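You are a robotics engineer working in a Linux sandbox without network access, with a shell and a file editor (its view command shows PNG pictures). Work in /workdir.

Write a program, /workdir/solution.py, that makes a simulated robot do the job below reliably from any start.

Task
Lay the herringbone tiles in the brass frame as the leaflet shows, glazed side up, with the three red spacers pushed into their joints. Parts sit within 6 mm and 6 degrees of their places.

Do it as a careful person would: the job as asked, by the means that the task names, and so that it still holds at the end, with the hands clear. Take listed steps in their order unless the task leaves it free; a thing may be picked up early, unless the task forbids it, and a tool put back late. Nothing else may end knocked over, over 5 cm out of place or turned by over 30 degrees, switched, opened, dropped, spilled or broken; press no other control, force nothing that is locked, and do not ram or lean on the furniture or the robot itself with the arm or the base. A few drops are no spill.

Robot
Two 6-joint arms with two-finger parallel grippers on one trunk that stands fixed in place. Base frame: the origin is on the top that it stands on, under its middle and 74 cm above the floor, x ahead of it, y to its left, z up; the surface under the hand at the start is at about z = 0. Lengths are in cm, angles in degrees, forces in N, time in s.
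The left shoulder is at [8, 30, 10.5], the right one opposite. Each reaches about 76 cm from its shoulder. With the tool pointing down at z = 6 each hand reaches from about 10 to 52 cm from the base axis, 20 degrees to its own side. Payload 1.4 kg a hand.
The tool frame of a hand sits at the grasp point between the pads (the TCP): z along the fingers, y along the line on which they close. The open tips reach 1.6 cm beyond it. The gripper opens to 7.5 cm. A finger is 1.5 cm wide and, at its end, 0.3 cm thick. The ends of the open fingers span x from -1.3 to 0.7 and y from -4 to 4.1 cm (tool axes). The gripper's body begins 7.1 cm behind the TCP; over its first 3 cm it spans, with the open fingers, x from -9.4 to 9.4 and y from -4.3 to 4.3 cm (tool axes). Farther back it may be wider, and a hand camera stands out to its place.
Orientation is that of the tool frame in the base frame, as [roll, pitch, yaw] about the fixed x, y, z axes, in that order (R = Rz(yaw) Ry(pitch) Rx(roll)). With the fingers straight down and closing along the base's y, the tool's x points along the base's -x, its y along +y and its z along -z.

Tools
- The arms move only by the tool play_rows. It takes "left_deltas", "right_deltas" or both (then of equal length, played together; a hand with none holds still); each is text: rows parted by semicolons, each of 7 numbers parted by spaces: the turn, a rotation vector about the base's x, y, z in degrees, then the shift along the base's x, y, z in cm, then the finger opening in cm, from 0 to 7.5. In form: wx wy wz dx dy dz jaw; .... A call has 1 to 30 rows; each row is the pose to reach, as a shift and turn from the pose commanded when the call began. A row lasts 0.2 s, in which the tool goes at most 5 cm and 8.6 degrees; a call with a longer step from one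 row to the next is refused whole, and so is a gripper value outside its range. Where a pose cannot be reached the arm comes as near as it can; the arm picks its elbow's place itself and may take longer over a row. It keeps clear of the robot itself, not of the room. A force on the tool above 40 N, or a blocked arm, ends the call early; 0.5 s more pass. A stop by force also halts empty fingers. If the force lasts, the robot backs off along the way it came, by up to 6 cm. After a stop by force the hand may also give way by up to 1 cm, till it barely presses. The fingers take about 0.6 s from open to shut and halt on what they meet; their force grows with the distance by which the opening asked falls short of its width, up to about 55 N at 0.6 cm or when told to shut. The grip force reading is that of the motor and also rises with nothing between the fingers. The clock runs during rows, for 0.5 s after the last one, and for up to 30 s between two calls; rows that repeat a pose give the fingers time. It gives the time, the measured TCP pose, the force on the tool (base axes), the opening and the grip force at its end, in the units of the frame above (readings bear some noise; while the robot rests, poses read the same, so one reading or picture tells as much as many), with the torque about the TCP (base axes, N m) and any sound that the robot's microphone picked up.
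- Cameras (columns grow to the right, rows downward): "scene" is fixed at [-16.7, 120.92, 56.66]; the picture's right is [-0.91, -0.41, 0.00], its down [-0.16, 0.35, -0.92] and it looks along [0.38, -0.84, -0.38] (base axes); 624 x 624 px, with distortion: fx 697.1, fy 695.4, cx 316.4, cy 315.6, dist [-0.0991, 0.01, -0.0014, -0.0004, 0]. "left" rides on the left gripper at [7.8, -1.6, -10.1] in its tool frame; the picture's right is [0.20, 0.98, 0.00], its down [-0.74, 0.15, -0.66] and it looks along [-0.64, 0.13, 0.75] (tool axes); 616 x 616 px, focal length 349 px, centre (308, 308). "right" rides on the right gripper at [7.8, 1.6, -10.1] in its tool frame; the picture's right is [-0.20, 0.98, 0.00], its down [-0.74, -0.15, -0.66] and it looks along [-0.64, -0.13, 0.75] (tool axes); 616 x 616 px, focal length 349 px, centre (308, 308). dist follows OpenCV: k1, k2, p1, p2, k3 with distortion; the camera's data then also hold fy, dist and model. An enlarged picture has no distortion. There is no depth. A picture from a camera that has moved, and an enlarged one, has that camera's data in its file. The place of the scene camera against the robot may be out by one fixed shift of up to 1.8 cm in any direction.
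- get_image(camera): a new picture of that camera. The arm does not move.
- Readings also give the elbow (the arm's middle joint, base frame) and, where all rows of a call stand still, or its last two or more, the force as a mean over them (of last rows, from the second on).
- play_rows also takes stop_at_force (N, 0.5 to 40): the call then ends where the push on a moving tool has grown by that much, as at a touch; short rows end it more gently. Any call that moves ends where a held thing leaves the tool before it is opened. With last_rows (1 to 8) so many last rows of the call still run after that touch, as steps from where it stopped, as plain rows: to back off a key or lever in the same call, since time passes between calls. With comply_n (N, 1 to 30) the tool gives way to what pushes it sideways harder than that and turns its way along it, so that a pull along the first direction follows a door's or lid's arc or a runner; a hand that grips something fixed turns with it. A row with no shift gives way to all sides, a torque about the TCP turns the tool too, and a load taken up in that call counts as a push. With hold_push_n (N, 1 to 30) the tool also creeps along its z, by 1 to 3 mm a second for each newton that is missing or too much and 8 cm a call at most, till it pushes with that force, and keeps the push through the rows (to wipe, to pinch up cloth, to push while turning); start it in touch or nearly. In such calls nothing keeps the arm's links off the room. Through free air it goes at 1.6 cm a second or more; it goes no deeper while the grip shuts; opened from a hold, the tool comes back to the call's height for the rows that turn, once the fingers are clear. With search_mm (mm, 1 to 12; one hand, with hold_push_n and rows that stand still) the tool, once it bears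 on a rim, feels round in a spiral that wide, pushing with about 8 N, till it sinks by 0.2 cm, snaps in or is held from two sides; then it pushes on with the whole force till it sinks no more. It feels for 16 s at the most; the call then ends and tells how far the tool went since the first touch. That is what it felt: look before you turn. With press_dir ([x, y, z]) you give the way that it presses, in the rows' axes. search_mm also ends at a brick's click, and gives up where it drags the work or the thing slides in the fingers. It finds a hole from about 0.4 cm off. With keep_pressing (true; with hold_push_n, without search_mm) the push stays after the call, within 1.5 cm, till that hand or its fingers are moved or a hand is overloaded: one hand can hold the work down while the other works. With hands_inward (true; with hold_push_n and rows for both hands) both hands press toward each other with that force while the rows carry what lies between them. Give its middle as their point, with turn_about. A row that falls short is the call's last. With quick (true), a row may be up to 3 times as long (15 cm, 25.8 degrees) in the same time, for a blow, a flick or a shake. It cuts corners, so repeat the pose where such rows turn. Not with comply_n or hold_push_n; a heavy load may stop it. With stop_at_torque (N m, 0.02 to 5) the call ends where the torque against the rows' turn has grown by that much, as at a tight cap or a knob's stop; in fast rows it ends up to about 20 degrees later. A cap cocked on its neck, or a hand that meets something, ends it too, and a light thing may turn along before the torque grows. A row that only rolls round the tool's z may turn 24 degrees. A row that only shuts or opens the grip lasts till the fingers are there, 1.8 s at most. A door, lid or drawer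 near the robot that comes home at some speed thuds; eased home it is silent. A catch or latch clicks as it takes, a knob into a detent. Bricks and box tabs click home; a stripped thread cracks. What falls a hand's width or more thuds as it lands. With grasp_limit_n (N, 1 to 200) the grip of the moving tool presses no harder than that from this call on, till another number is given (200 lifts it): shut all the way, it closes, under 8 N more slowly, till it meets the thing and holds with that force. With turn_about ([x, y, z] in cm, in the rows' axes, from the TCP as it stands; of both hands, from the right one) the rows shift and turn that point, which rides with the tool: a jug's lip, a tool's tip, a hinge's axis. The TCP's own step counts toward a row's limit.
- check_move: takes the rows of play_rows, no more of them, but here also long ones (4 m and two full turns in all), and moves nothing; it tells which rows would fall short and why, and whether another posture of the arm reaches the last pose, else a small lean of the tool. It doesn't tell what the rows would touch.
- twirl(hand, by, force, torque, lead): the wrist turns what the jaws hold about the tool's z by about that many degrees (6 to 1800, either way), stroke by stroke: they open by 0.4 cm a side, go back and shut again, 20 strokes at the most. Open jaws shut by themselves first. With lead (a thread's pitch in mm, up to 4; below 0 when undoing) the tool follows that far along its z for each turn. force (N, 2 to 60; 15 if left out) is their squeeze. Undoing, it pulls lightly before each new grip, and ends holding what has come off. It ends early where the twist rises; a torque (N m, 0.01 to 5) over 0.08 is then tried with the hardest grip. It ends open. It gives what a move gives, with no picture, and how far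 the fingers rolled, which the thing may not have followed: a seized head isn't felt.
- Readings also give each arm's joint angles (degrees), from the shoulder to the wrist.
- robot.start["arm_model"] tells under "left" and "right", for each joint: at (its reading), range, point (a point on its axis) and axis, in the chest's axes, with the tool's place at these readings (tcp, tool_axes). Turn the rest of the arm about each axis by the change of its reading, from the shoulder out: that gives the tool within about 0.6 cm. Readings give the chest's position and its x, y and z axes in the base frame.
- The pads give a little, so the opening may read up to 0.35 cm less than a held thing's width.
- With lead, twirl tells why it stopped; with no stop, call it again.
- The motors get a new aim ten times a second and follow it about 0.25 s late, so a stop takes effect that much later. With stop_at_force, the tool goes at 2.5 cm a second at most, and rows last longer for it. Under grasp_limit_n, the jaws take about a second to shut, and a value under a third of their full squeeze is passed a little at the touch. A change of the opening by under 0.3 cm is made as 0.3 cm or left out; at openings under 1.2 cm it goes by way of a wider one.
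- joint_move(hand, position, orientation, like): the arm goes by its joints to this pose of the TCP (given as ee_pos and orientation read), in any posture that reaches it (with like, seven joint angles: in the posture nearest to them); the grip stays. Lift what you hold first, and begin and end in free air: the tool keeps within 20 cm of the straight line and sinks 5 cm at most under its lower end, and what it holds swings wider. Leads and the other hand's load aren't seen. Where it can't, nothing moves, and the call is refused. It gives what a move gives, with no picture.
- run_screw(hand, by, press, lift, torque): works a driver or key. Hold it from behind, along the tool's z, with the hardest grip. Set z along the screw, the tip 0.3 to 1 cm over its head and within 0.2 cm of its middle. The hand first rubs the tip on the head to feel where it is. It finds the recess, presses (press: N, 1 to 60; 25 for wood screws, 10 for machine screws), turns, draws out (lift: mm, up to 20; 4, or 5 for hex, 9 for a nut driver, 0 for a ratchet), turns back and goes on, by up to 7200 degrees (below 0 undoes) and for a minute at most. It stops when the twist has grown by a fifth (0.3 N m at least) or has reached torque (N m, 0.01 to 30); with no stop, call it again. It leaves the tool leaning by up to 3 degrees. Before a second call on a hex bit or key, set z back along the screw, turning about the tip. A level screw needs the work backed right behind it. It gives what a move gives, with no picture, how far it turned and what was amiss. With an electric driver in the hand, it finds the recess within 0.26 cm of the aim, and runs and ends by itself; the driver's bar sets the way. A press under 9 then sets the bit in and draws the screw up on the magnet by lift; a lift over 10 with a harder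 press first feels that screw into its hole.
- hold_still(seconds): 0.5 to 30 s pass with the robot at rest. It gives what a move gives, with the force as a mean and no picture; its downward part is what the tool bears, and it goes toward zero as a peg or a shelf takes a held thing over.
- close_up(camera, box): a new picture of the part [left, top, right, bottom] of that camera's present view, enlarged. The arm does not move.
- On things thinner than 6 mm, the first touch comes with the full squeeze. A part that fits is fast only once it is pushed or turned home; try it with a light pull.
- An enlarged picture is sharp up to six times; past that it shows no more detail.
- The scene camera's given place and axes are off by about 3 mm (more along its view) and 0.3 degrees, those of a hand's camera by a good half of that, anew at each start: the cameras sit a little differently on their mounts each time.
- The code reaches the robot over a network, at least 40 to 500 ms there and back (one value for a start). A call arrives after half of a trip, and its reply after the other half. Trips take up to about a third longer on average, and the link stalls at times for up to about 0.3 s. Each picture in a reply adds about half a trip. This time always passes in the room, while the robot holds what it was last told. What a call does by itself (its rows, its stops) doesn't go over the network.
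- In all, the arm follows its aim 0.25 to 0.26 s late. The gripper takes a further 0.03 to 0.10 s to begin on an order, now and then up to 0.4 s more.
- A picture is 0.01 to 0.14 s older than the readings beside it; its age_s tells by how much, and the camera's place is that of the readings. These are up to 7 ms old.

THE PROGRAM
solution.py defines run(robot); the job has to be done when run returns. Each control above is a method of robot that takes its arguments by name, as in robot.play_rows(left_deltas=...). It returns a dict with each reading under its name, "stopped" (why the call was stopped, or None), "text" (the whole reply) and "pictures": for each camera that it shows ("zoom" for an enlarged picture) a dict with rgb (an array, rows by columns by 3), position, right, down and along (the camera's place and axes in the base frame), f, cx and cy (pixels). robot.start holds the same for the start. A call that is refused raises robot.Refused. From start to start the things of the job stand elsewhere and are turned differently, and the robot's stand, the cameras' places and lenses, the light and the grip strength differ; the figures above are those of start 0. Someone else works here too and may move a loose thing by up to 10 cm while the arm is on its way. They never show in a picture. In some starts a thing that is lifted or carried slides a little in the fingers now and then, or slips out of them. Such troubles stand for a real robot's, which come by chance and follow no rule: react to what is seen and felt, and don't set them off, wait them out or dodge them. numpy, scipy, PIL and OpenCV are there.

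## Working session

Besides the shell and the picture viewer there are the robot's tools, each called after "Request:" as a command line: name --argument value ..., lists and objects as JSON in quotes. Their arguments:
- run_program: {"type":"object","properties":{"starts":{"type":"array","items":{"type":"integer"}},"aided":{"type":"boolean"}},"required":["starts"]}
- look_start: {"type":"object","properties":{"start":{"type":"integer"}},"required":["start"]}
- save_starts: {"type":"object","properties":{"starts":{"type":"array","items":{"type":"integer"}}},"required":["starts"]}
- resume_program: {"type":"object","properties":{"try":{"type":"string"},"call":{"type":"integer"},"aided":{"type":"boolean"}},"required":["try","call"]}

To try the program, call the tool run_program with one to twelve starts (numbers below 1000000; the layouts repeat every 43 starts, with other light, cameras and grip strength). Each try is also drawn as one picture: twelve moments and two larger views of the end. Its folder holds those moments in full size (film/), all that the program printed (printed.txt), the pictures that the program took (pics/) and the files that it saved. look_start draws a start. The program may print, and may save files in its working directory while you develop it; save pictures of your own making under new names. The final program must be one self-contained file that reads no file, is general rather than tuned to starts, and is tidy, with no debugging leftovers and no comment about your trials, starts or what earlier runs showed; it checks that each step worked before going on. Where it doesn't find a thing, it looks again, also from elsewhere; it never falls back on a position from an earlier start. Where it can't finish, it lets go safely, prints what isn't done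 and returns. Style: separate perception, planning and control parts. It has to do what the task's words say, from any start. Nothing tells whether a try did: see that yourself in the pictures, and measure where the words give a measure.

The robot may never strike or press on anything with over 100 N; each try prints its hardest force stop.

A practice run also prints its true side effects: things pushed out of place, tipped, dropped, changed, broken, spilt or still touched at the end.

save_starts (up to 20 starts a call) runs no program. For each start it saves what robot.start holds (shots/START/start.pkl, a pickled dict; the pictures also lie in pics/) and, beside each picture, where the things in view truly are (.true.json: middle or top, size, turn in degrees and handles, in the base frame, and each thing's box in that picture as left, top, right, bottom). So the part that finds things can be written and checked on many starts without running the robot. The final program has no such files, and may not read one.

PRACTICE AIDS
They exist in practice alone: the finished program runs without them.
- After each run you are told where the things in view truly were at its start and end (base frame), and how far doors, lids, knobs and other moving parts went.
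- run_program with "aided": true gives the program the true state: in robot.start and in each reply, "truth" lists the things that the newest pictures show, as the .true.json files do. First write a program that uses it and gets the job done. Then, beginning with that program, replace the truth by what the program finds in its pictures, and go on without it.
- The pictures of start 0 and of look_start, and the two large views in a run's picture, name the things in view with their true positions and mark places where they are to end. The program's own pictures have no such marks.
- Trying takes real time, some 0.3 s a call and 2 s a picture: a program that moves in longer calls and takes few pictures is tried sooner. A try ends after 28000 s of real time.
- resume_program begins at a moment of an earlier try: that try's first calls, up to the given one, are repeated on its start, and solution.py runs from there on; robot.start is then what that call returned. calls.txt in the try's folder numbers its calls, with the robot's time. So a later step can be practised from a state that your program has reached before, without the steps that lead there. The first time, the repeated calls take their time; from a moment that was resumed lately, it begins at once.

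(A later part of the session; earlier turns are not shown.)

```bash
cd /workdir/src && cat p1_geometry.py | sed -n 1,308p
```

```text
# ======================================================================================
# Geometry
# ======================================================================================

UP = np.array([0.0, 0.0, 1.0])
DOWN = np.diag([-1.0, 1.0, -1.0])


def rotation(vector):
    """The rotation matrix of a rotation vector in degrees."""
    return Rotation.from_rotvec(np.radians(vector)).as_matrix()


def rotation_vector(matrix):
    return np.degrees(Rotation.from_matrix(matrix).as_rotvec())


def about_x(angle):
    return rotation(np.multiply.outer(angle, [1.0, 0.0, 0.0]))


def about_y(angle):
    return rotation(np.multiply.outer(angle, [0.0, 1.0, 0.0]))


def about_z(angle):
    return rotation(np.multiply.outer(angle, UP))


def unit(vector):
    return vector / np.maximum(np.linalg.norm(vector, axis=-1, keepdims=True), 1e-9)


def norm(vector):
    return np.linalg.norm(vector, axis=-1)


def wrap(angle, period=360.0):
    return (angle + period / 2) % period - period / 2


def heading(vector):
    return np.degrees(np.arctan2(vector[..., 1], vector[..., 0]))


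def angle_between(a, b):
    return np.degrees(np.arccos(np.clip((unit(a) * unit(b)).sum(-1), -1, 1)))


def grid(*axes):
    """All combinations of the given values, one to a row."""
    return np.stack(np.meshgrid(*axes, indexing="ij"), -1).reshape(-1, len(axes)).astype(float)


class Pose:
    """A rigid placement, or an array of them: position p and rotation R."""

    def __init__(self, p=(0.0, 0.0, 0.0), R=np.eye(3)):
        self.p, self.R = np.array(p, float), np.array(R, float)
        if self.p.shape[:-1] != self.R.shape[:-2]:
            shape = np.broadcast_shapes(self.p.shape[:-1], self.R.shape[:-2])
            self.p = np.broadcast_to(self.p, shape + (3,))
            self.R = np.broadcast_to(self.R, shape + (3, 3))

    def __matmul__(self, other):
        return Pose(self.p + (self.R @ other.p[..., None])[..., 0], self.R @ other.R)

    def __getitem__(self, index):
        return Pose(self.p[index], self.R[index])

    def __len__(self):
        return len(self.p)

    @staticmethod
    def stack(poses):
        return Pose([pose.p for pose in poses], [pose.R for pose in poses])

    @property
    def inverse(self):
        back = np.swapaxes(self.R, -1, -2)
        return Pose(-(back @ self.p[..., None])[..., 0], back)

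    @property
    def yaw(self):
        return heading(self.R[..., :, 0])

    @property
    def tilt(self):
        return np.degrees(np.arccos(np.clip(self.R[..., 2, 2], -1, 1)))

    def apply(self, points):
        """Points of this frame in the outer one; an array of poses gives a set for each."""
        points = np.asarray(points, float)
        if self.p.ndim == 1:
            return points @ self.R.T + self.p
        return points @ np.swapaxes(self.R, -1, -2) + self.p[..., None, :]

    def local(self, points):
        return (np.asarray(points, float) - self.p) @ self.R

    def shifted(self, shift):
        return Pose(self.p + shift, self.R)

    def raised(self, height):
        return self.shifted(UP * height)

    def nudged(self, step):
        """Shifted by step[:3] and turned about its own origin by step[3:], in the outer axes."""
        return Pose(self.p + step[:3], rotation(step[3:]) @ self.R)

    def step_to(self, other):
        return np.r_[other.p - self.p, rotation_vector(other.R @ self.R.T)]


def flat_pose(x, y, z, yaw):
    return Pose(np.stack(np.broadcast_arrays(x, y, z), -1), about_z(yaw))


def cell_pose(row, column, z, yaw):
    """A place of the pattern, in the frame's axes."""
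    return flat_pose((2 - row) * PITCH, (2 - column) * PITCH, z, yaw)


class Box:
    def __init__(self, pose, half):
        self.pose, self.half = pose, np.array(half, float)

    @property
    def corners(self):
        return self.pose.apply(grid([-1, 1], [-1, 1], [-1, 1]) * self.half)

    def distance(self, points):
        """Signed distance of points from the box."""
        over = np.abs(self.pose.local(points)) - self.half
        return norm(np.maximum(over, 0)) + np.minimum(over.max(-1), 0)

    def crossing(self, eye, points):
        """The share of the way from the eye to each point at which the box is met, or infinity."""
        start = self.pose.local(eye)
        ray = self.pose.local(points) - start
        ray = np.where(np.abs(ray) < 1e-9, 1e-9, ray)
        a, b = (-self.half - start) / ray, (self.half - start) / ray
        enter, leave = np.minimum(a, b).max(-1), np.maximum(a, b).min(-1)
        return np.where((enter < leave) & (leave > 0), enter, np.inf)

    def hides(self, eye, points):
        """Which points lie behind the box as seen from the eye."""
        return self.crossing(eye, points) < 1


def heights(boxes, places):
    """How high the table, with some low boxes on it, is at each place."""
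    below, tallest = places * [1, 1, 0], 6.0
    shares = [box.crossing(below + UP * tallest, below) for box in boxes]
    return tallest * (1 - np.min(shares + [np.ones(below.shape[:-1])], 0))


# ======================================================================================
# The robot's model
# ======================================================================================

SIGN = {"left": 1, "right": -1}
OTHER = {"left": "right", "right": "left"}
JOINT_LOW = np.array([-148.0, -88.0, 32.0, -88.0, 2.0, -118.0])
JOINT_HIGH = np.array([168.0, 118.0, 175.0, 88.0, 178.0, 118.0])
UPPER_ARM, FOREARM, FOREARM_RISE, WRIST_LINK = 26.4, 24.5, 6.0, 7.4
WRIST_TO_TCP = np.array([4.4, 0.0, 16.625])
TIP = 1.6
WIDE_OPEN = 7.5
# Cross-sections of a finger in the tool's axes: z, least x, greatest x, thickness.
FINGER = np.array([(TIP, -0.45, 0.65, 0.25), (0.0, -1.4, 0.7, 0.55), (-2.0, -3.2, 0.75, 1.25),
                   (-4.0, -7.0, 0.85, 2.15), (-6.6, -9.2, 0.9, 2.25)])


def shoulder(side):
    return np.array([6.0, 30.0 * SIGN[side], 10.5])


def arm_frames(side, q):
    """The frames of turret, upper arm, forearm, wrist link, wrist and tool at joint angles q."""
    s, q = -SIGN[side], np.asarray(q, float)
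    turret = Pose(shoulder(side), about_z(s * q[..., 0]))
    upper = turret @ Pose([2.0, 0, 0], about_y(q[..., 1]))
    fore = upper @ Pose([0, 0, UPPER_ARM], about_y(q[..., 2] - 90))
    link = fore @ Pose([FOREARM, 0, FOREARM_RISE], about_y(q[..., 3]))
    wrist = link @ Pose([WRIST_LINK, 0, 0], about_z(s * (90 - q[..., 4])) @ about_x(s * q[..., 5]))
    tool = wrist @ Pose(R=about_y(90.0)) @ Pose(WRIST_TO_TCP)
    return turret, upper, fore, link, wrist, tool


def tool_pose(side, q):
    return arm_frames(side, q)[-1]


def joint_angles(side, pose):
    """The joint angles that give a tool pose; out of reach they lie beyond the joints' ends."""
    s = -SIGN[side]
    wrist = pose.p - pose.R @ WRIST_TO_TCP - shoulder(side)
    azimuth = heading(wrist)
    axes = about_z(-azimuth) @ pose.R
    y, z = axes[..., 1], axes[..., 2]
    pitch = np.arctan2(z[..., 0], z[..., 2]) % (2 * np.pi) - np.pi / 2
    swing = np.arcsin(np.clip(z[..., 1], -1, 1))
    sin, cos = np.sin(pitch), np.cos(pitch)
    roll = np.arctan2(sin * y[..., 0] + cos * y[..., 2],
                      np.cos(swing) * y[..., 1] - np.sin(swing) * (cos * y[..., 0] - sin * y[..., 2]))
    out = norm(wrist[..., :2]) - 2.0 - WRIST_LINK * cos
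    high = wrist[..., 2] + WRIST_LINK * sin
    span, fore = np.hypot(out, high), np.hypot(FOREARM, FOREARM_RISE)
    inner = np.arccos(np.clip((UPPER_ARM ** 2 + fore ** 2 - span ** 2) / (2 * UPPER_ARM * fore), -1, 1))
    lift = np.arccos(np.clip((UPPER_ARM ** 2 + span ** 2 - fore ** 2) / (2 * UPPER_ARM * span), -1, 1))
    q2 = np.degrees(np.arctan2(out, high) - lift)
    q3 = 180 - np.degrees(inner - np.arctan2(FOREARM_RISE, FOREARM))
    return np.stack([s * azimuth, q2, q3, np.degrees(pitch) - q2 - q3 + 90,
                     90 - s * np.degrees(swing), s * np.degrees(roll)], -1)


def joint_margin(q):
    """How far the joints are from their ends; negative where a pose is out of reach."""
    return np.minimum(q - JOINT_LOW, JOINT_HIGH - q).min(-1)


def hand_turn(yaw, lean=0.0):
    """Fingers down, the camera looking towards yaw; a positive lean points the fingers that way."""
    return about_z(yaw) @ about_y(-np.asarray(lean, float)) @ DOWN


def polar_pose(side, azimuth, radius, z, yaw, lean):
    """A tool pose about the arm's own axis; angles count outwards, the yaw from the azimuth."""
    s = SIGN[side]
    return Pose(shoulder(side) * [1, 1, 0] + about_z(s * azimuth) @ [radius, 0, z],
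                hand_turn(s * (azimuth + yaw), lean))


def nominal_mount(side):
    """The hand camera's pose in the tool's axes, as built."""
    s = SIGN[side]
    along, right = unit(np.array([-0.643, 0.133 * s, 0.754])), np.array([0.203 * s, 0.979, 0.0])
    down = unit(np.cross(along, right))
    return Pose([7.8, -1.62 * s, -10.07], np.stack([np.cross(down, along), down, along], 1))


def gripper_hulls(gap):
    """Corner points of convex pieces that make up the gripper, in the tool's axes."""
    hulls = []
    for s in (1, -1):
        rings = [grid([x0, x1], [s * gap / 2, s * (gap / 2 + thick)], [z]) for z, x0, x1, thick in FINGER]
        hulls += [np.vstack(pair) for pair in zip(rings, rings[1:])]
    return hulls + [grid([-9.4, 1.0], [-3.9, 3.9], [-6.5, -8.3]), grid([-8, -1], [-3.2, 3.2], [-8, -14])]


def arm_balls(side, q):
    """Centres and radii of balls that cover an arm from its turret to the gripper's motor."""
    turret, upper, fore, link, wrist, _ = arm_frames(side, q)
    parts = [(turret, [[0, 0, -6], [1, 0, -1]], 6.1),
             (upper, np.linspace([0, 0, 4], [0, 0, UPPER_ARM], 6), 4.2),
             (fore, np.linspace([4, 0, FOREARM_RISE], [FOREARM, 0, FOREARM_RISE], 6), 3.8),
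             (link, [[3.5, 0, 3], [WRIST_LINK, 0, 6]], 4.2),
             (wrist, [[0, 0, 0], [3.5, 0, 0], [7, 0, 0]], 3.5)]
    centres = np.concatenate([frame.apply(points) for frame, points, _ in parts], axis=-2)
    return centres, np.concatenate([np.full(len(points), radius) for _, points, radius in parts])


class Calibration:
    """How an arm's true tool pose follows from the readings of its joints.

    The values are the joints' offsets, the sag of three joints under the hand's weight,
    a misplacement of the hand on the wrist, and a shift and a tilt of the arm's foot.
    """
    SPREAD = np.r_[1.5, 1.5, 1.5, 3.0, 3.0, 3.5, [1.2] * 3, [0.3] * 3, [0.5] * 3, [0.2] * 3, 0.8, 1.2]

    def __init__(self, side, values=None):
        self.side = side
        self.values = np.zeros(len(self.SPREAD)) if values is None else values

    def bend(self, q):
        upper = np.radians(q[..., 1])
        fore = np.radians(q[..., 1] + q[..., 2] - 90 - 14)
        hand = np.radians(q[..., 1] + q[..., 2] + q[..., 3] - 90)
        lever4 = 14 * np.cos(hand)
        lever3 = lever4 + 25 * np.cos(fore)
        levers = np.stack([lever3 + UPPER_ARM * np.sin(upper), lever3, lever4], -1) / 30
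        bend = np.broadcast_to(self.values[:6], q.shape).copy()
        bend[..., 1:4] += self.values[6:9] * levers
        return bend

    @property
    def hand(self):
        return Pose().nudged(self.values[9:15])

    @property
    def foot(self):
        place = Pose(shoulder(self.side) * [1, 1, 0])
        return place.nudged(np.r_[self.values[15:], 0]) @ place.inverse

    def true_pose(self, q):
        return self.foot @ tool_pose(self.side, q + self.bend(q)) @ self.hand

    def angles_for(self, pose):
        q = joint_angles(self.side, self.foot.inverse @ pose @ self.hand.inverse)
        return q - self.bend(q - self.bend(q))

    def jacobian(self, q):
        pose = self.true_pose(q)
        return np.stack([pose.step_to(Calibration(self.side, self.values + step).true_pose(q)) / 0.01
                         for step in np.eye(len(self.values)) * 0.01], 1)
```

```bash
cd /workdir/src && cat p2_pictures.py
```

```text
# ======================================================================================
# Perception: pictures and colours
# ======================================================================================

WOOD_CAST = np.array([0.115, 0.0, -0.22])
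TIP_MARKS = np.array([[0.6, -3.89, 1.4], [0.6, 3.89, 1.4]])


class Camera:
    """A pinhole camera; the columns of its rotation are the picture's right, down and along."""

    def __init__(self, pose, f, centre):
        self.pose, self.f, self.centre = pose, f, np.array(centre, float)

    def at(self, pose):
        return Camera(pose, self.f, self.centre)

    def project(self, points):
        local = self.pose.local(points)
        depth = np.maximum(local[..., 2:], 0.05)
        return self.centre + self.f * local[..., :2] / depth, local[..., 2]

    def rays(self, pixels):
        flat = (np.asarray(pixels, float) - self.centre) / self.f
        return unit(np.concatenate([flat, np.ones_like(flat[..., :1])], -1) @ self.pose.R.T)

    def on_level(self, pixels, z):
        """Where the pixels' rays meet a level plane; far away if they don't."""
        rays = self.rays(pixels)
        return self.pose.p + rays * (self.pose.p[2] - z) / np.maximum(-rays[..., 2:], 1e-3)

    def elevation(self, points):
        return 90 - angle_between(self.pose.p - points, UP)


def sample(image, pixels, order=1):
    """The image's values at pixel positions; zero outside it."""
    where = [pixels[..., 1] - 0.5, pixels[..., 0] - 0.5]
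    if image.ndim == 2:
        return map_coordinates(image, where, order=order, output=np.float32, cval=0.0)
    return np.stack([sample(image[..., k], pixels, order) for k in range(image.shape[2])], -1)


def fill_hull(mask, camera, points, value=1):
    pixels, depth = camera.project(points)
    if (depth > 0.5).sum() >= 3:
        corners = np.clip(pixels[depth > 0.5] - 0.5, -5000, 5000).round().astype(np.int32)
        cv2.fillConvexPoly(mask, cv2.convexHull(corners), value)


def grow(mask, pixels):
    shape = cv2.getStructuringElement(cv2.MORPH_ELLIPSE, (2 * pixels + 1, 2 * pixels + 1))
    return cv2.dilate(mask.astype(np.uint8), shape).astype(bool)


def blobs(mask, least_area):
    """The pixel positions of each connected part of a mask."""
    count, labels, stats, _ = cv2.connectedComponentsWithStats(mask.astype(np.uint8))
    for k in range(1, count):
        x, y, w, h, area = stats[k]
        if area >= least_area:
            yield np.argwhere(labels[y:y + h, x:x + w] == k)[:, ::-1] + [x + 0.5, y + 0.5]


class Optics:
    """What is learnt about one hand's camera: its colour cast and how it sits on the gripper."""

    def __init__(self, side):
        self.side, self.gains, self.mount = side, np.ones(3, np.float32), nominal_mount(side)

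    def calibrate(self, pictures):
        self.balance_on_wood(pictures)
        self.aim_at_fingertips([p for p in pictures if p.gap > WIDE_OPEN - 0.05])

    def balance_on_wood(self, pictures):
        logs = np.log(np.vstack([cv2.blur(p.raw[:260], (5, 5))[::4, ::4].reshape(-1, 3) for p in pictures]) + 3.0)
        logs = logs[(logs[:, 1] > np.log(80)) & (logs.max(1) < np.log(250))]
        casts, cast = logs - logs[:, 1:2], WOOD_CAST
        for reach in (0.16, 0.1, 0.06, 0.04):
            near = norm(casts - cast) < reach
            cast = np.median(casts[near], axis=0) if near.sum() > 100 else cast
        self.gains = np.exp(WOOD_CAST - cast).astype(np.float32)

    def aim_at_fingertips(self, pictures):
        """Moves the mount so that the open fingers' tips fall where the pictures show them."""
        nominal = pictures[0].lens.at(nominal_mount(self.side))
        expected = nominal.project(TIP_MARKS)[0]
        found = [[tip for p in pictures if (tip := find_fingertip(p.raw, at)) is not None] for at in expected]
        seen = np.array([np.median(tips, axis=0) if tips else at for tips, at in zip(found, expected)])
        weight = np.array([[2.0 if tips else 0.2] for tips in found])

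        def misfit(step):
            pixels = nominal.at(nominal.pose.nudged(step)).project(TIP_MARKS)[0]
            return np.r_[((pixels - seen) * weight).ravel(), step / np.repeat([0.12, 0.3], 3)]

        self.mount = nominal.pose.nudged(least_squares(misfit, np.zeros(6)).x)


def find_fingertip(rgb, expected):
    """The middle of the last bit of a dark finger, if it stands out from what is behind it."""
    u, v = expected.astype(int)
    grey = cv2.resize(rgb[v - 16:v + 22, u - 20:u + 20].mean(2).astype(np.float32), None, fx=4, fy=4,
                      interpolation=cv2.INTER_CUBIC)
    dark, light = np.percentile(grey[-40:], 12), np.median(grey[:80])
    if light < 1.5 * dark or np.percentile(grey[:24], 5) < (dark + light) / 2:
        return None
    parts = [b for b in blobs(grey < (dark + light) / 2, 1200) if b[:, 1].max() > len(grey) - 2]
    if len(parts) != 1 or not 12 < np.ptp(parts[0][:640, 1]) < 56:
        return None
    return parts[0][:640].mean(0) / 4 + [u - 20, v - 16]


class Picture:
    """A hand camera's picture with the state of the robot at that moment."""

    def __init__(self, data, optics, angles, gap):
        self.raw, self.optics, self.side = np.asarray(data["rgb"]), optics, optics.side
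        self.lens = Camera(Pose(), data["f"], (data["cx"], data["cy"]))
        self.angles, self.q, self.gap = angles, angles[optics.side], gap

    def camera(self, tool):
        return self.lens.at(tool @ self.optics.mount)

    @property
    @lru_cache(2)
    def rgb(self):
        return cv2.GaussianBlur(self.raw.astype(np.float32), (0, 0), 0.6) * self.optics.gains

    @property
    @lru_cache(2)
    def tones(self):
        """Red and blue against green, and brightness, as logarithms; blown-out pixels are white."""
        logs = np.log(cv2.GaussianBlur(self.rgb, (0, 0), 0.7) + 3)
        keep = np.clip((252.0 - self.raw.min(2)) / 12, 0, 1).astype(np.float32)
        return (logs[..., 0] - logs[..., 1]) * keep, (logs[..., 2] - logs[..., 1]) * keep, logs[..., 1]

    @property
    def redness(self):
        return self.rgb @ np.array([1, -2, 1], np.float32)

    @cached_property
    def level(self):
        """The brightness of the table, or of the picture where little of the table shows."""
        red, blue, bright = self.tones
        wood = (np.hypot(red - WOOD_CAST[0], blue - WOOD_CAST[2]) < 0.07) & self.clear
        return np.median(bright[wood if wood.sum() > 3000 else self.clear])

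    @cached_property
    def colours(self):
        red, blue, bright = self.tones
        lit = bright > self.level - 0.55
        grey = (red - blue < 0.2) & (red - blue > -0.2) & (np.abs(red) < 0.11)
        return {"teal": (red < -0.16) & (blue > -0.2) & (blue < 0.25) & (bright > np.log(18)),
                "white": grey & lit,
                "bright": grey & (bright > self.level + 0.2),
                "grey": grey,
                "green": red < -0.16,
                "wood": (np.abs(red - WOOD_CAST[0]) < 0.1) & (np.abs(blue - WOOD_CAST[2]) < 0.11),
                "red": (self.redness > 0.3 * self.rgb[..., 1] + 4) & (red > 0.25),
                "brass": (blue < -0.36) & (red < 0.25) & (red > 0.0) & (bright > self.level - 0.9)}

    @cached_property
    def fingers(self):
        mask = np.zeros(self.raw.shape[:2], np.uint8)
        for hull in gripper_hulls(self.gap):
            fill_hull(mask, self.camera(Pose()), hull)
        return grow(mask, int(3 * self.lens.f / 350))

    @cached_property
    def clear(self):
        """Where no part of the robot is in the way."""
        camera = self.camera(tool_pose(self.side, self.q))
        mask = self.fingers.astype(np.uint8)
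        ball = unit(grid([-1, 0, 1], [-1, 0, 1], [-1, 0, 1]))
        for side, q in self.angles.items():
            centres, radii = arm_balls(side, q)
            parts = slice(0, 8 if side == self.side else None)
            for centre, radius in zip(centres[parts], radii[parts]):
                fill_hull(mask, camera, centre + ball * (radius + (0.6 if side != self.side else 1.5)))
            for hull in gripper_hulls(WIDE_OPEN) * (side != self.side):
                fill_hull(mask, camera, tool_pose(side, q).apply(hull))
        return mask == 0


# ======================================================================================
# Perception: things with straight edges
# ======================================================================================

# Samples along an edge, in a body's axes. Slack tells how far, in cm, the picture may show it
# off its place; it shows as the first change of colour that is this share of the strongest.
Edge = namedtuple("Edge", "side points along outward slack share")
# Whether a picture agrees with a body's pose, and whether it shows enough edges to pin it down.
Verdict = namedtuple("Verdict", "agrees pinned")


def straight_edge(side, across, level, half_length, count, outward=1, slack=0.0, share=1.0):
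    """An edge along one of a body's four sides."""
    turn = about_z(90.0 * side)
    points = grid([across], np.linspace(-half_length, half_length, count), [level]) @ turn.T
    return Edge(np.full(count, side), points, np.tile(turn[:, 1], (count, 1)), np.tile(outward * turn[:, 0], (count, 1)),
                np.full(count, slack), np.full(count, share))


def joined(edges):
    return Edge(*map(np.concatenate, zip(*edges)))


def is_peak(values):
    return values >= np.maximum(np.roll(values, 1, 1), np.roll(values, -1, 1))


def refine_peak(values, index):
    rows = np.arange(len(values))
    before, at, after = (values[rows, np.clip(index + k, 0, values.shape[1] - 1)] for k in (-1, 0, 1))
    return index + np.clip(0.5 * (before - after) / np.minimum(before - 2 * at + after, -1e-9), -0.5, 0.5)


def steepest_near(slopes, index):
    near = np.abs(np.arange(slopes.shape[1]) - index[:, None]) <= 1
    return refine_peak(slopes, np.where(near, slopes, -np.inf).argmax(1))


class Tile:
    """A tile; its pose is that of the middle of its glazed face, x along its length."""
    ROUNDING = 0.13
    NOISE = 0.8

    def __init__(self, colour, long, pose):
        self.colour, self.long, self.pose = colour, long, pose
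        self.half = np.array([TILE_LENGTH if long else TILE_WIDTH, TILE_WIDTH, TILE_THICK]) / 2
        self.period = 180 if long else 90
        self.sightings, self.misses, self.settled, self.slot = 0, 0, True, None

    def __str__(self):
        return f"{'long' if self.long else 'square'} {self.colour} tile"

    @property
    def middle(self):
        return self.pose.p

    @property
    def flat(self):
        return self.pose.tilt < 2.5

    @property
    def hull(self):
        """Points all round the tile, in its own axes."""
        rim = self.edges().points * [1, 1, 0]
        return np.vstack([rim[::2], self.face(0) - UP * TILE_THICK, grid([-1, 1], [-1, 1], [0]) * self.half])

    def like(self, other):
        return (self.colour, self.long) == (other.colour, other.long)

    def aligned(self, other):
        """The tile's pose, turned by its symmetry to come nearest to another pose."""
        yaw = (other.inverse @ self.pose).yaw
        return self.pose @ Pose(R=about_z(wrap(yaw, self.period) - yaw))

    def boxes(self, pose=None, margin=0.0):
        return [Box((pose or self.pose) @ Pose([0, 0, -self.half[2]]), self.half + margin)]

    def face(self, inset=0.5):
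        """Points all over the glazed face, in the tile's axes."""
        x, y = self.half[:2] - inset
        return grid(np.linspace(-x, x, 9 if self.long else 5), np.linspace(-y, y, 5), [0])

    def edges(self, eye=UP, fine=False):
        """The borders of the face or, for a fine fit, the tile's outline as seen from the eye."""
        edges, radius = [], self.ROUNDING
        for side in range(4):
            across, along = self.half[side % 2] - radius, self.half[1 - side % 2] - 0.35
            count, out = 20 if along > 3 else 12, eye @ about_z(90.0 * side)[:, 0] - across
            if not fine or out > 0:
                edges.append(straight_edge(side, across + 0.7 * radius, -0.3 * radius, along, count, 1, 0.06, 0.25))
            if fine and not 0 < out < 0.28 * eye[2]:
                level = radius - TILE_THICK if out > 0 else -radius
                x, z = radius * unit(np.array([eye[2] - level, -out]))
                edges.append(straight_edge(side, across + x, level + z, along, count, 1, 0.0, 0.55))
        return joined(edges)

    def judge(self, support, picture, camera, pose, blockers):
        """What a picture says of the tile at a pose; a new one must not be part of a larger shape."""
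        edges = support.sides >= 4
        shown, share = colour_share(picture, camera, self, pose, self.colour, blockers)
        if self.sightings:
            complete = edges[::2].any() and edges[1::2].any()
        else:
            complete = edges.all() or (self.long and edges.sum() == 3 and shown > 0.7)
        agrees = support.share > 0.6 and share > 0.7
        return Verdict(agrees and (complete or (self.sightings and self.settled and edges.any())), agrees and complete)

    @staticmethod
    def locate_edge(profile, window, share):
        """The first clear and sudden change of colour on the way outwards; glare changes it gradually."""
        slope = np.gradient(profile @ [[2.5, 0, 0], [-2.5, -1.5, 1], [0, 1.5, 0]], axis=1)
        change = np.minimum(norm(slope), norm(slope - np.roll(slope, 5, 1)))
        least = np.maximum(2.5, share * (change * window).max(1))[:, None]
        peak = is_peak(change) & window & (change >= least)
        return steepest_near(norm(np.gradient(profile, axis=1)), peak.argmax(1)), peak.any(1)


class Frame:
    """The board with its brass rim; its pose lies on the table under the middle."""
    NOISE = 1.1

    def __init__(self, pose):
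        self.pose, self.sightings, self.misses, self.settled = pose, 0, 0, True

    def boxes(self, pose=None, margin=0.0):
        pose = pose or self.pose
        middle, height = (RIM_INNER + RIM_OUTER) / 2, (RIM_TOP - BOARD_TOP) / 2
        bars = [Box(pose @ Pose(R=about_z(90.0 * k)) @ Pose([middle, 0, RIM_TOP - height]),
                    np.array([RIM_OUTER - middle, RIM_OUTER, height]) + margin) for k in range(4)]
        return bars + [Box(pose.raised(BOARD_TOP / 2), np.array([BOARD_HALF, BOARD_HALF, BOARD_TOP / 2]) + margin)]

    def edges(self, eye=UP, fine=False):
        """The outline of each brass bar as seen from the eye."""
        edges = []
        for side in range(4):
            out = eye @ about_z(90.0 * side)[:, 0]
            edges += [straight_edge(side, RIM_INNER, BOARD_TOP if out < RIM_INNER else RIM_TOP, 9.6, 32, -1),
                      straight_edge(side, RIM_OUTER, RIM_TOP if out < RIM_OUTER else BOARD_TOP, 10.0, 32)]
        return joined(edges)

    @staticmethod
    def judge(support, *_):
        agrees = support.share > 0.5 and support.visible > 24
        return Verdict(agrees, agrees)

    @staticmethod
    def locate_edge(profile, window, _):
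        """The steepest fall of yellow tone."""
        fall = -np.gradient(np.log(profile + 8) @ [0.5, 0.5, -1], axis=1)
        fall *= is_peak(fall) & window
        return steepest_near(-np.gradient(profile @ [0.5, 0.5, -1], axis=1), fall.argmax(1)), fall.max(1) > 0.025


Match = namedtuple("Match", "points pixels normals side slack found", defaults=[None] * 3)


def match_edges(picture, camera, body, pose, reach, blockers, usable):
    """Pairs the visible samples of a body's edges with edges of the picture within reach (cm)."""
    edge = body.edges(pose.local(camera.pose.p), reach < 0.2)
    pixels, depth = camera.project(pose.apply(edge.points))
    tangent = unit(camera.project(pose.apply(edge.points + 0.01 * edge.along))[0] - pixels)
    normals = tangent[:, ::-1] * [1, -1]
    scale = ((camera.project(pose.apply(edge.points + 0.01 * edge.outward))[0] - pixels) * normals).sum(1) / 0.01
    normals *= np.sign(scale)[:, None]
    span = np.clip(np.abs(scale) * reach, 0, 40) + 2.0
    visible = (depth > 2) & (np.abs(scale) > 1.5)
    for offset in (-1.0, 0.0, 1.0):
        visible &= sample(usable, pixels + offset * normals * np.minimum(span, 3.5)[:, None], 0) > 0
    for box in blockers:
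        visible &= ~box.hides(camera.pose.p, pose.apply(edge.points + 0.06 * UP))
    edge = Edge(*(values[visible] for values in edge))
    pixels, normals, tangent, span = (values[visible] for values in (pixels, normals, tangent, span))
    if not visible.any():
        return Match(edge.points, pixels, normals, edge.side, edge.slack, np.zeros(0, bool))
    limit = np.ceil(span.max())
    offsets = np.arange(-limit - 3, limit + 1.1, 0.5)
    probes = (pixels[:, None, None] + offsets[:, None] * normals[:, None, None]
              + np.array([-1.5, 0, 1.5])[:, None, None] * tangent[:, None, None])
    probes = np.clip(probes, 0.6, np.array(picture.raw.shape[1::-1]) - 0.6)
    index, found = body.locate_edge(sample(picture.rgb, probes).mean(1), np.abs(offsets) < span[:, None], edge.share)
    pixels = pixels + (offsets[0] + 0.5 * index)[:, None] * normals
    found &= sample(usable, pixels, 0) > 0
    return Match(edge.points, pixels, normals, edge.side, edge.slack, found)


def edge_errors(camera, pose, match):
    """The samples' distances from their edges in pixels, and how they change as the points move."""
    points = pose.apply(match.points)
    local = camera.pose.local(points)
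    flat = local[:, :2] / local[:, 2:]
    errors = ((camera.centre + camera.f * flat - match.pixels) * match.normals).sum(1)
    slope = np.column_stack([match.normals, -(flat * match.normals).sum(1)]) * camera.f / local[:, 2:]
    return errors, points, slope @ camera.pose.R.T


def motion_slopes(points, slopes, pivot):
    return np.hstack([slopes, np.radians(np.cross(points - pivot, slopes))])


Support = namedtuple("Support", "visible share sides")
Fit = namedtuple("Fit", "step covariance support")
REACHES = (0.7, 0.35, 0.14)


def fit_edges(picture, tool, bodies, covariance, start, reaches, usable, blockers=()):
    """Fits the tool's pose and the bodies' poses to the picture's edges.

    The result is a step of six values for the tool and for each body, weighed against the
    covariance of their present poses, and tells how well each body's edges were found.
    """
    prior = np.linalg.inv(covariance)
    step = np.array(start, float)
    usable = (usable & ~grow(picture.colours["red"], 3)).astype(np.uint8)

    def placed():
        steps = step.reshape(-1, 6)
        return tool.nudged(steps[0]), [body.pose.nudged(s) for body, s in zip(bodies, steps[1:])]

    for reach in reaches:
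        hand, poses = placed()
        boxes = [body.boxes(pose, 0.04) for body, pose in zip(bodies, poses)]
        matches = [match_edges(picture, picture.camera(hand), body, pose, reach,
                               [*blockers, *itertools.chain(*boxes[:k], *boxes[k + 1:])], usable)
                   for k, (body, pose) in enumerate(zip(bodies, poses))]
        for softness in (1.0, 0.5, 0.25, 0.12):
            hand, poses = placed()
            information, pull, support = prior.copy(), -prior @ step, []
            for k, (body, pose, match) in enumerate(zip(bodies, poses, matches)):
                errors, points, slopes = edge_errors(picture.camera(hand), pose, match)
                rows = np.zeros((len(errors), len(step)))
                rows[:, :6] = -motion_slopes(points, slopes, hand.p)
                rows[:, 6 * k + 6:6 * k + 12] = motion_slopes(points, slopes, pose.p)
                slack = match.slack * norm(slopes)
                tolerance = 0.6 + slack + softness * reach * norm(slopes)
                weights = match.found / (1 + (errors / tolerance) ** 2) ** 2 / (body.NOISE ** 2 + 4 * slack ** 2)
                information += rows.T @ (rows * weights[:, None])
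                pull -= rows.T @ (weights * errors)
                good = match.found & (np.abs(errors) < 1.2 + slack)
                support.append(Support(len(good), good.sum() / max(len(good), 1),
                                       np.bincount(match.side[good], minlength=4)))
            step += np.linalg.solve(information, pull)
    return Fit(step, np.linalg.inv(information), support)


def colour_share(picture, camera, tile, pose, colour, blockers):
    """How much of a tile's face is in view, and how much of that has a colour."""
    points = pose.apply(tile.face())
    pixels, depth = camera.project(points)
    seen = (depth > 2) & (sample((picture.clear & ~picture.colours["red"]).astype(np.uint8), pixels, 0) > 0)
    for box in blockers:
        seen &= ~box.hides(camera.pose.p, points)
    if not seen.any():
        return 0.0, 0.0
    return seen.mean(), sample(picture.colours[colour].astype(np.uint8), pixels[seen], 0).mean()


def rest_pose(tile, pose, supports):
    """How a tile comes to lie on the table and some boxes when it is lowered at a pose's place."""
    x, y = tile.half[:2] - 0.1
    points = grid(np.linspace(-x, x, 26 if tile.long else 13), np.linspace(-y, y, 13), [0])
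    base = flat_pose(*pose.apply(-UP * TILE_THICK)[:2], 0, pose.yaw)
    plane = linprog(UP, -(points + UP), -heights(supports, base.apply(points)), bounds=(None, None)).x
    slope = rotation(np.degrees(np.arctan([plane[1], -plane[0], 0])))
    return base @ Pose(UP * plane[2], slope) @ Pose(UP * TILE_THICK)


def fit_resting(view, tile, pose, freedom, blockers):
    """Fits a tile from a start pose; gives the share of its edges that show, or 0, and its pose."""
    trial = copy(tile)
    trial.pose = pose
    fit = fit_edges(view.picture, view.tool, [trial], np.diag(np.r_[Belief.WOBBLE, freedom]), np.zeros(12),
                    REACHES, view.picture.clear, blockers)
    pose, camera = pose.nudged(fit.step[6:]), view.picture.camera(view.tool.nudged(fit.step[:6]))
    return fit.support[0].share * tile.judge(fit.support[0], view.picture, camera, pose, blockers).pinned, pose


def find_rest(view, tile, floor, supports, blockers, unexplained):
    """The pose, flat on the floor or leaning on supports, that a picture bears out best, or None.

    With unexplained set, the tile may also lie on something that is not known.
    """
    centre, tight = view.camera.project(tile.pose.p)[0], spread(1.0, 8.0, 0.05, 0.5)

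    def at_level(level):
        return flat_pose(*view.camera.on_level(centre, level), tile.pose.yaw)

    level, blockers = TILE_THICK + heights(floor, tile.pose.p), blockers + supports
    share, flat = fit_resting(view, tile, at_level(level), spread(1.0, 8.0), blockers)
    sunk = min((box.distance(flat.apply(tile.face(0.4) - UP * 0.6)).min() for box in supports + floor), default=1)
    options, starts = [(share + 0.1 * (share > 0) - 0.25 * (sunk < 0), flat)], [flat]
    for shift in grid([0, -0.7, 0.7], [0, -0.7, 0.7], [0]) if options[0][0] < 0.98 else []:
        pose = rest_pose(tile, at_level(level + 0.4).shifted(shift), floor + supports)
        if all(norm(pose.step_to(start)[2:5] * [8, 1, 1]) > 3.5 for start in starts):
            starts.append(pose)
            share, pose = fit_resting(view, tile, Pose(at_level(pose.p[2]).p, pose.R), tight, blockers)
            rest = rest_pose(tile, pose, floor + supports)
            if norm(rest.step_to(flat)[2:5] * [8, 1, 1]) > 3.5:
                options += [(share, pose), fit_resting(view, tile, rest, spread(1.0, 8.0, 0.1, 1.5), blockers)]
    share, pose = max(options, key=lambda option: option[0])
    if share < 0.6 and unexplained:
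        tilts = [rotation([x, y, 0]) for x, y in ((0, 0), (15, 0), (-15, 0), (0, 15), (0, -15))]
        share, pose = max((fit_resting(view, tile, at_level(level + 0.9) @ Pose(R=tilt), spread(1.0, 8.0, 0.7, 9.0),
                                       blockers) for tilt in tilts), key=lambda option: option[0])
        share *= share > 0.75 and -0.3 < pose.apply(tile.hull)[:, 2].min() - level + TILE_THICK < 1.4
    return pose if share > 0.5 else None


def find_tiles(camera, colour, mask, unknown, face_level):
    """Rough poses of flat tiles that explain a colour mask; face_level gives their height by pixel."""
    scale, found = 5.0, []
    evidence = np.where(unknown, 0, np.where(mask, 1.0, -1.0)).astype(np.float32)
    for blob in blobs(mask & ~unknown, 120):
        top = face_level(np.median(blob, axis=0))
        places = camera.on_level(blob[::max(1, len(blob) // 400)], top)
        low, high = places.min(0), places.max(0)
        middle = np.median(places, axis=0)
        if (high - low).max() > 34 or camera.elevation(middle) < 17 or norm(high - low) < 3.5:
            continue
        shape = ((high - low)[:2] * scale + 16 * scale).astype(int)
        origin = low - [8, 8, 0]
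        cells = origin + grid(np.arange(shape[0]), np.arange(shape[1]), [0]) / scale
        pixels, depth = camera.project(cells)
        patch = (sample(evidence, pixels) * (depth > 1)).reshape(shape).astype(np.float32)
        reach = (np.abs(cells - (low + high) / 2) < (high - low) / 2 + 0.5).all(1).reshape(shape)
        sweep = (camera.pose.p - middle)[:2] * TILE_THICK / (camera.pose.p[2] - top + TILE_THICK)
        for _ in range(4):
            best = best_tile_shape(patch, reach, sweep, scale)
            if best is None:
                break
            long, yaw, cell = best
            found.append(Tile(colour, long, flat_pose(*(origin[:2] + cell / scale), top, yaw)))
    return found


def tile_outline(long, yaw, sweep, scale, margin):
    """A tile's face and the sides that show, as seen in the plane of the face."""
    half = np.array([TILE_LENGTH if long else TILE_WIDTH, TILE_WIDTH]) / 2 + margin
    corners = grid([-1, 1], [-1, 1]) * half @ about_z(yaw)[:2, :2].T
    corners = (np.vstack([corners, corners + sweep]) * scale + 45)[:, ::-1]
    image = np.zeros((91, 91), np.uint8)
    cv2.fillConvexPoly(image, cv2.convexHull((corners * 16).astype(np.int32)), 255, cv2.LINE_AA, 4)
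    return image.astype(np.float32) / 255


def best_tile_shape(patch, reach, sweep, scale):
    """The tile that best covers the patch's evidence; it is struck from the patch."""
    if (patch[reach] > 0).sum() < 11 * scale ** 2:
        return None

    def rate(long, yaw):
        inside = tile_outline(long, yaw, sweep, scale, -0.1)
        kernel = 1.4 * inside - 0.4 * tile_outline(long, yaw, sweep, scale, 0.6)
        score = np.where(reach, cv2.filter2D(patch, -1, kernel, borderType=cv2.BORDER_CONSTANT), -1e9)
        return score.max(), long, yaw, np.array(np.unravel_index(score.argmax(), score.shape))

    best = max((rate(long, yaw) for long in (True, False) for yaw in np.arange(0.0, 180 if long else 90, 15)),
               key=lambda rated: rated[0])
    for turn in (6, 3):
        best = max([best, rate(best[1], best[2] - turn), rate(best[1], best[2] + turn)], key=lambda rated: rated[0])
    _, long, yaw, (i, j) = best
    cover = np.zeros(np.array(patch.shape) + 90, np.float32)
    cover[i:i + 91, j:j + 91] = tile_outline(long, yaw, sweep, scale, -0.1)
    cover = cover[45:-45, 45:-45] > 0.5
    hits, misses = (patch[cover] > 0.3).mean(), (patch[cover] < -0.3).mean()
    patch[grow(cover, 1)] = -0.2
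    return (long, yaw, np.array([i, j])) if hits > 0.45 and misses < 0.3 * hits else None
```

```bash
cd /workdir/src && awk 'length>120 && !/#DEV$/ {print FILENAME":"FNR": "$0}' p*.py; echo; grep -n "#" p3_shapes.py p4_belief.py p5_world.py p7_transfers.py | grep -v "DEV\|=====" | cut -c1-170; grep -n -i "trial\|run \|earlier\|tried\|layout\|start [0-9]" ../solution.py | cut -c1-160
```

```text
p2_pictures.py:200:     return Edge(np.full(count, side), points, np.tile(turn[:, 1], (count, 1)), np.tile(outward * turn[:, 0], (count, 1)),
p5_world.py:120:         known = self.frame.boxes(margin=0.3) + [box for tile in self.tiles if tile.sightings > 1 for box in tile.boxes()]
p5_world.py:144:         astray = [tile for tile in near if tile not in fitted + fresh + [self.frame] and not stays(view, tile, blockers)]
p5_world.py:399:     starts = np.vstack([[[0, 0, 0], [0.4, -0.15, -9], [-0.4, 0.15, 9]], grid([0, -1, 1], [0, 0.5], [-10, 10, -22, 22, 0])])
p6_clearance.py:51:         room = np.minimum(room, (norm(centres - start - share[..., None] * (end - start)) - balls[:, 3] - radius).min(-1))
p6_clearance.py:84:         points = np.concatenate([poses.apply(probes), centres[:, 4:]] + ([] if load is None else [poses.apply(load)]), 1)
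p7_transfers.py:272:     spots = grid([0, -2, 2, -3.3, 3.3, -4, 4] if tile.long else [0, -0.9, 0.9, -1.5, 1.5], [0, -0.9, 0.9, -1.5, 1.5], [0])
p7_transfers.py:362:             + sum(2 * np.exp(-norm(poses.p - end.p) / 3 - np.abs(wrap(poses.yaw - end.yaw, 180)) / 30) for end in dead_ends))
p7_transfers.py:445:             tile.slot = next((slot for slot in SLOTS if lies_flat and self.near(tile, slot, self.SHIFT, self.TURN)), None)
pa_job.py:300:         gaps = {other: column.distance(other.pose.apply(other.hull)).min() for other in self.loose() if other is not thing}
pa_job.py:323:         distances = {other: norm(other.middle - thing.middle) for other in self.loose() if other not in [thing, *burdens]}

p3_shapes.py:3:# Perception: the spacers
p3_shapes.py:170:# Perception: large things, found in all the survey's pictures at once
p4_belief.py:2:# Perception: the joint estimate of the arms' errors and the things' poses
p5_world.py:3:# Perception: the map of the table
p5_world.py:11:# The bench, from the frame's middle; the wall behind it, and other people's work on either side.
p7_transfers.py:3:# Planning: grasps and transfers
p7_transfers.py:9:# A spacer whose knob can't be taken is gripped anyhow, with the fingers this wide to begin with.
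p7_transfers.py:12:# A grasp is the tool's pose in the thing's axes; lean is its angle from square to the thing.
p7_transfers.py:14:# The target is the thing's pose as it is let go; final tells whether that is at its goal.
p7_transfers.py:16:# The arms' present angles, and what it costs to go elsewhere for a hold.
p7_transfers.py:249:# Planning: sliding a tile under the fingertips, and fitting parts into their gaps
p7_transfers.py:252:# A tile is slid with the fingertips on its face, raked with them behind its edge, or towed between them.
p7_transfers.py:255:# Touch is the tool's pose in the tile's axes; the target is where the tile ends if it goes with the tool.
803:    trial = copy(tile)
804:    trial.pose = pose
805:    fit = fit_edges(view.picture, view.tool, [trial], np.diag(np.r_[Belief.WOBBLE, freedom]), np.zeros(12),
1824:    """Arms and tool poses, best first, from which points show; avoid lists camera places tried."""
2053:    tile, tried = isinstance(thing, Tile), []
2056:        if len(tried) > 11 or cost + 6 > best.cost:
2059:        if (any(norm(pose.p - old.p) < 9 and np.abs(pose.R - old.R).max() < 0.35 for old in tried)
2063:        tried.append(pose)
2066:    return best if tried else None
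```

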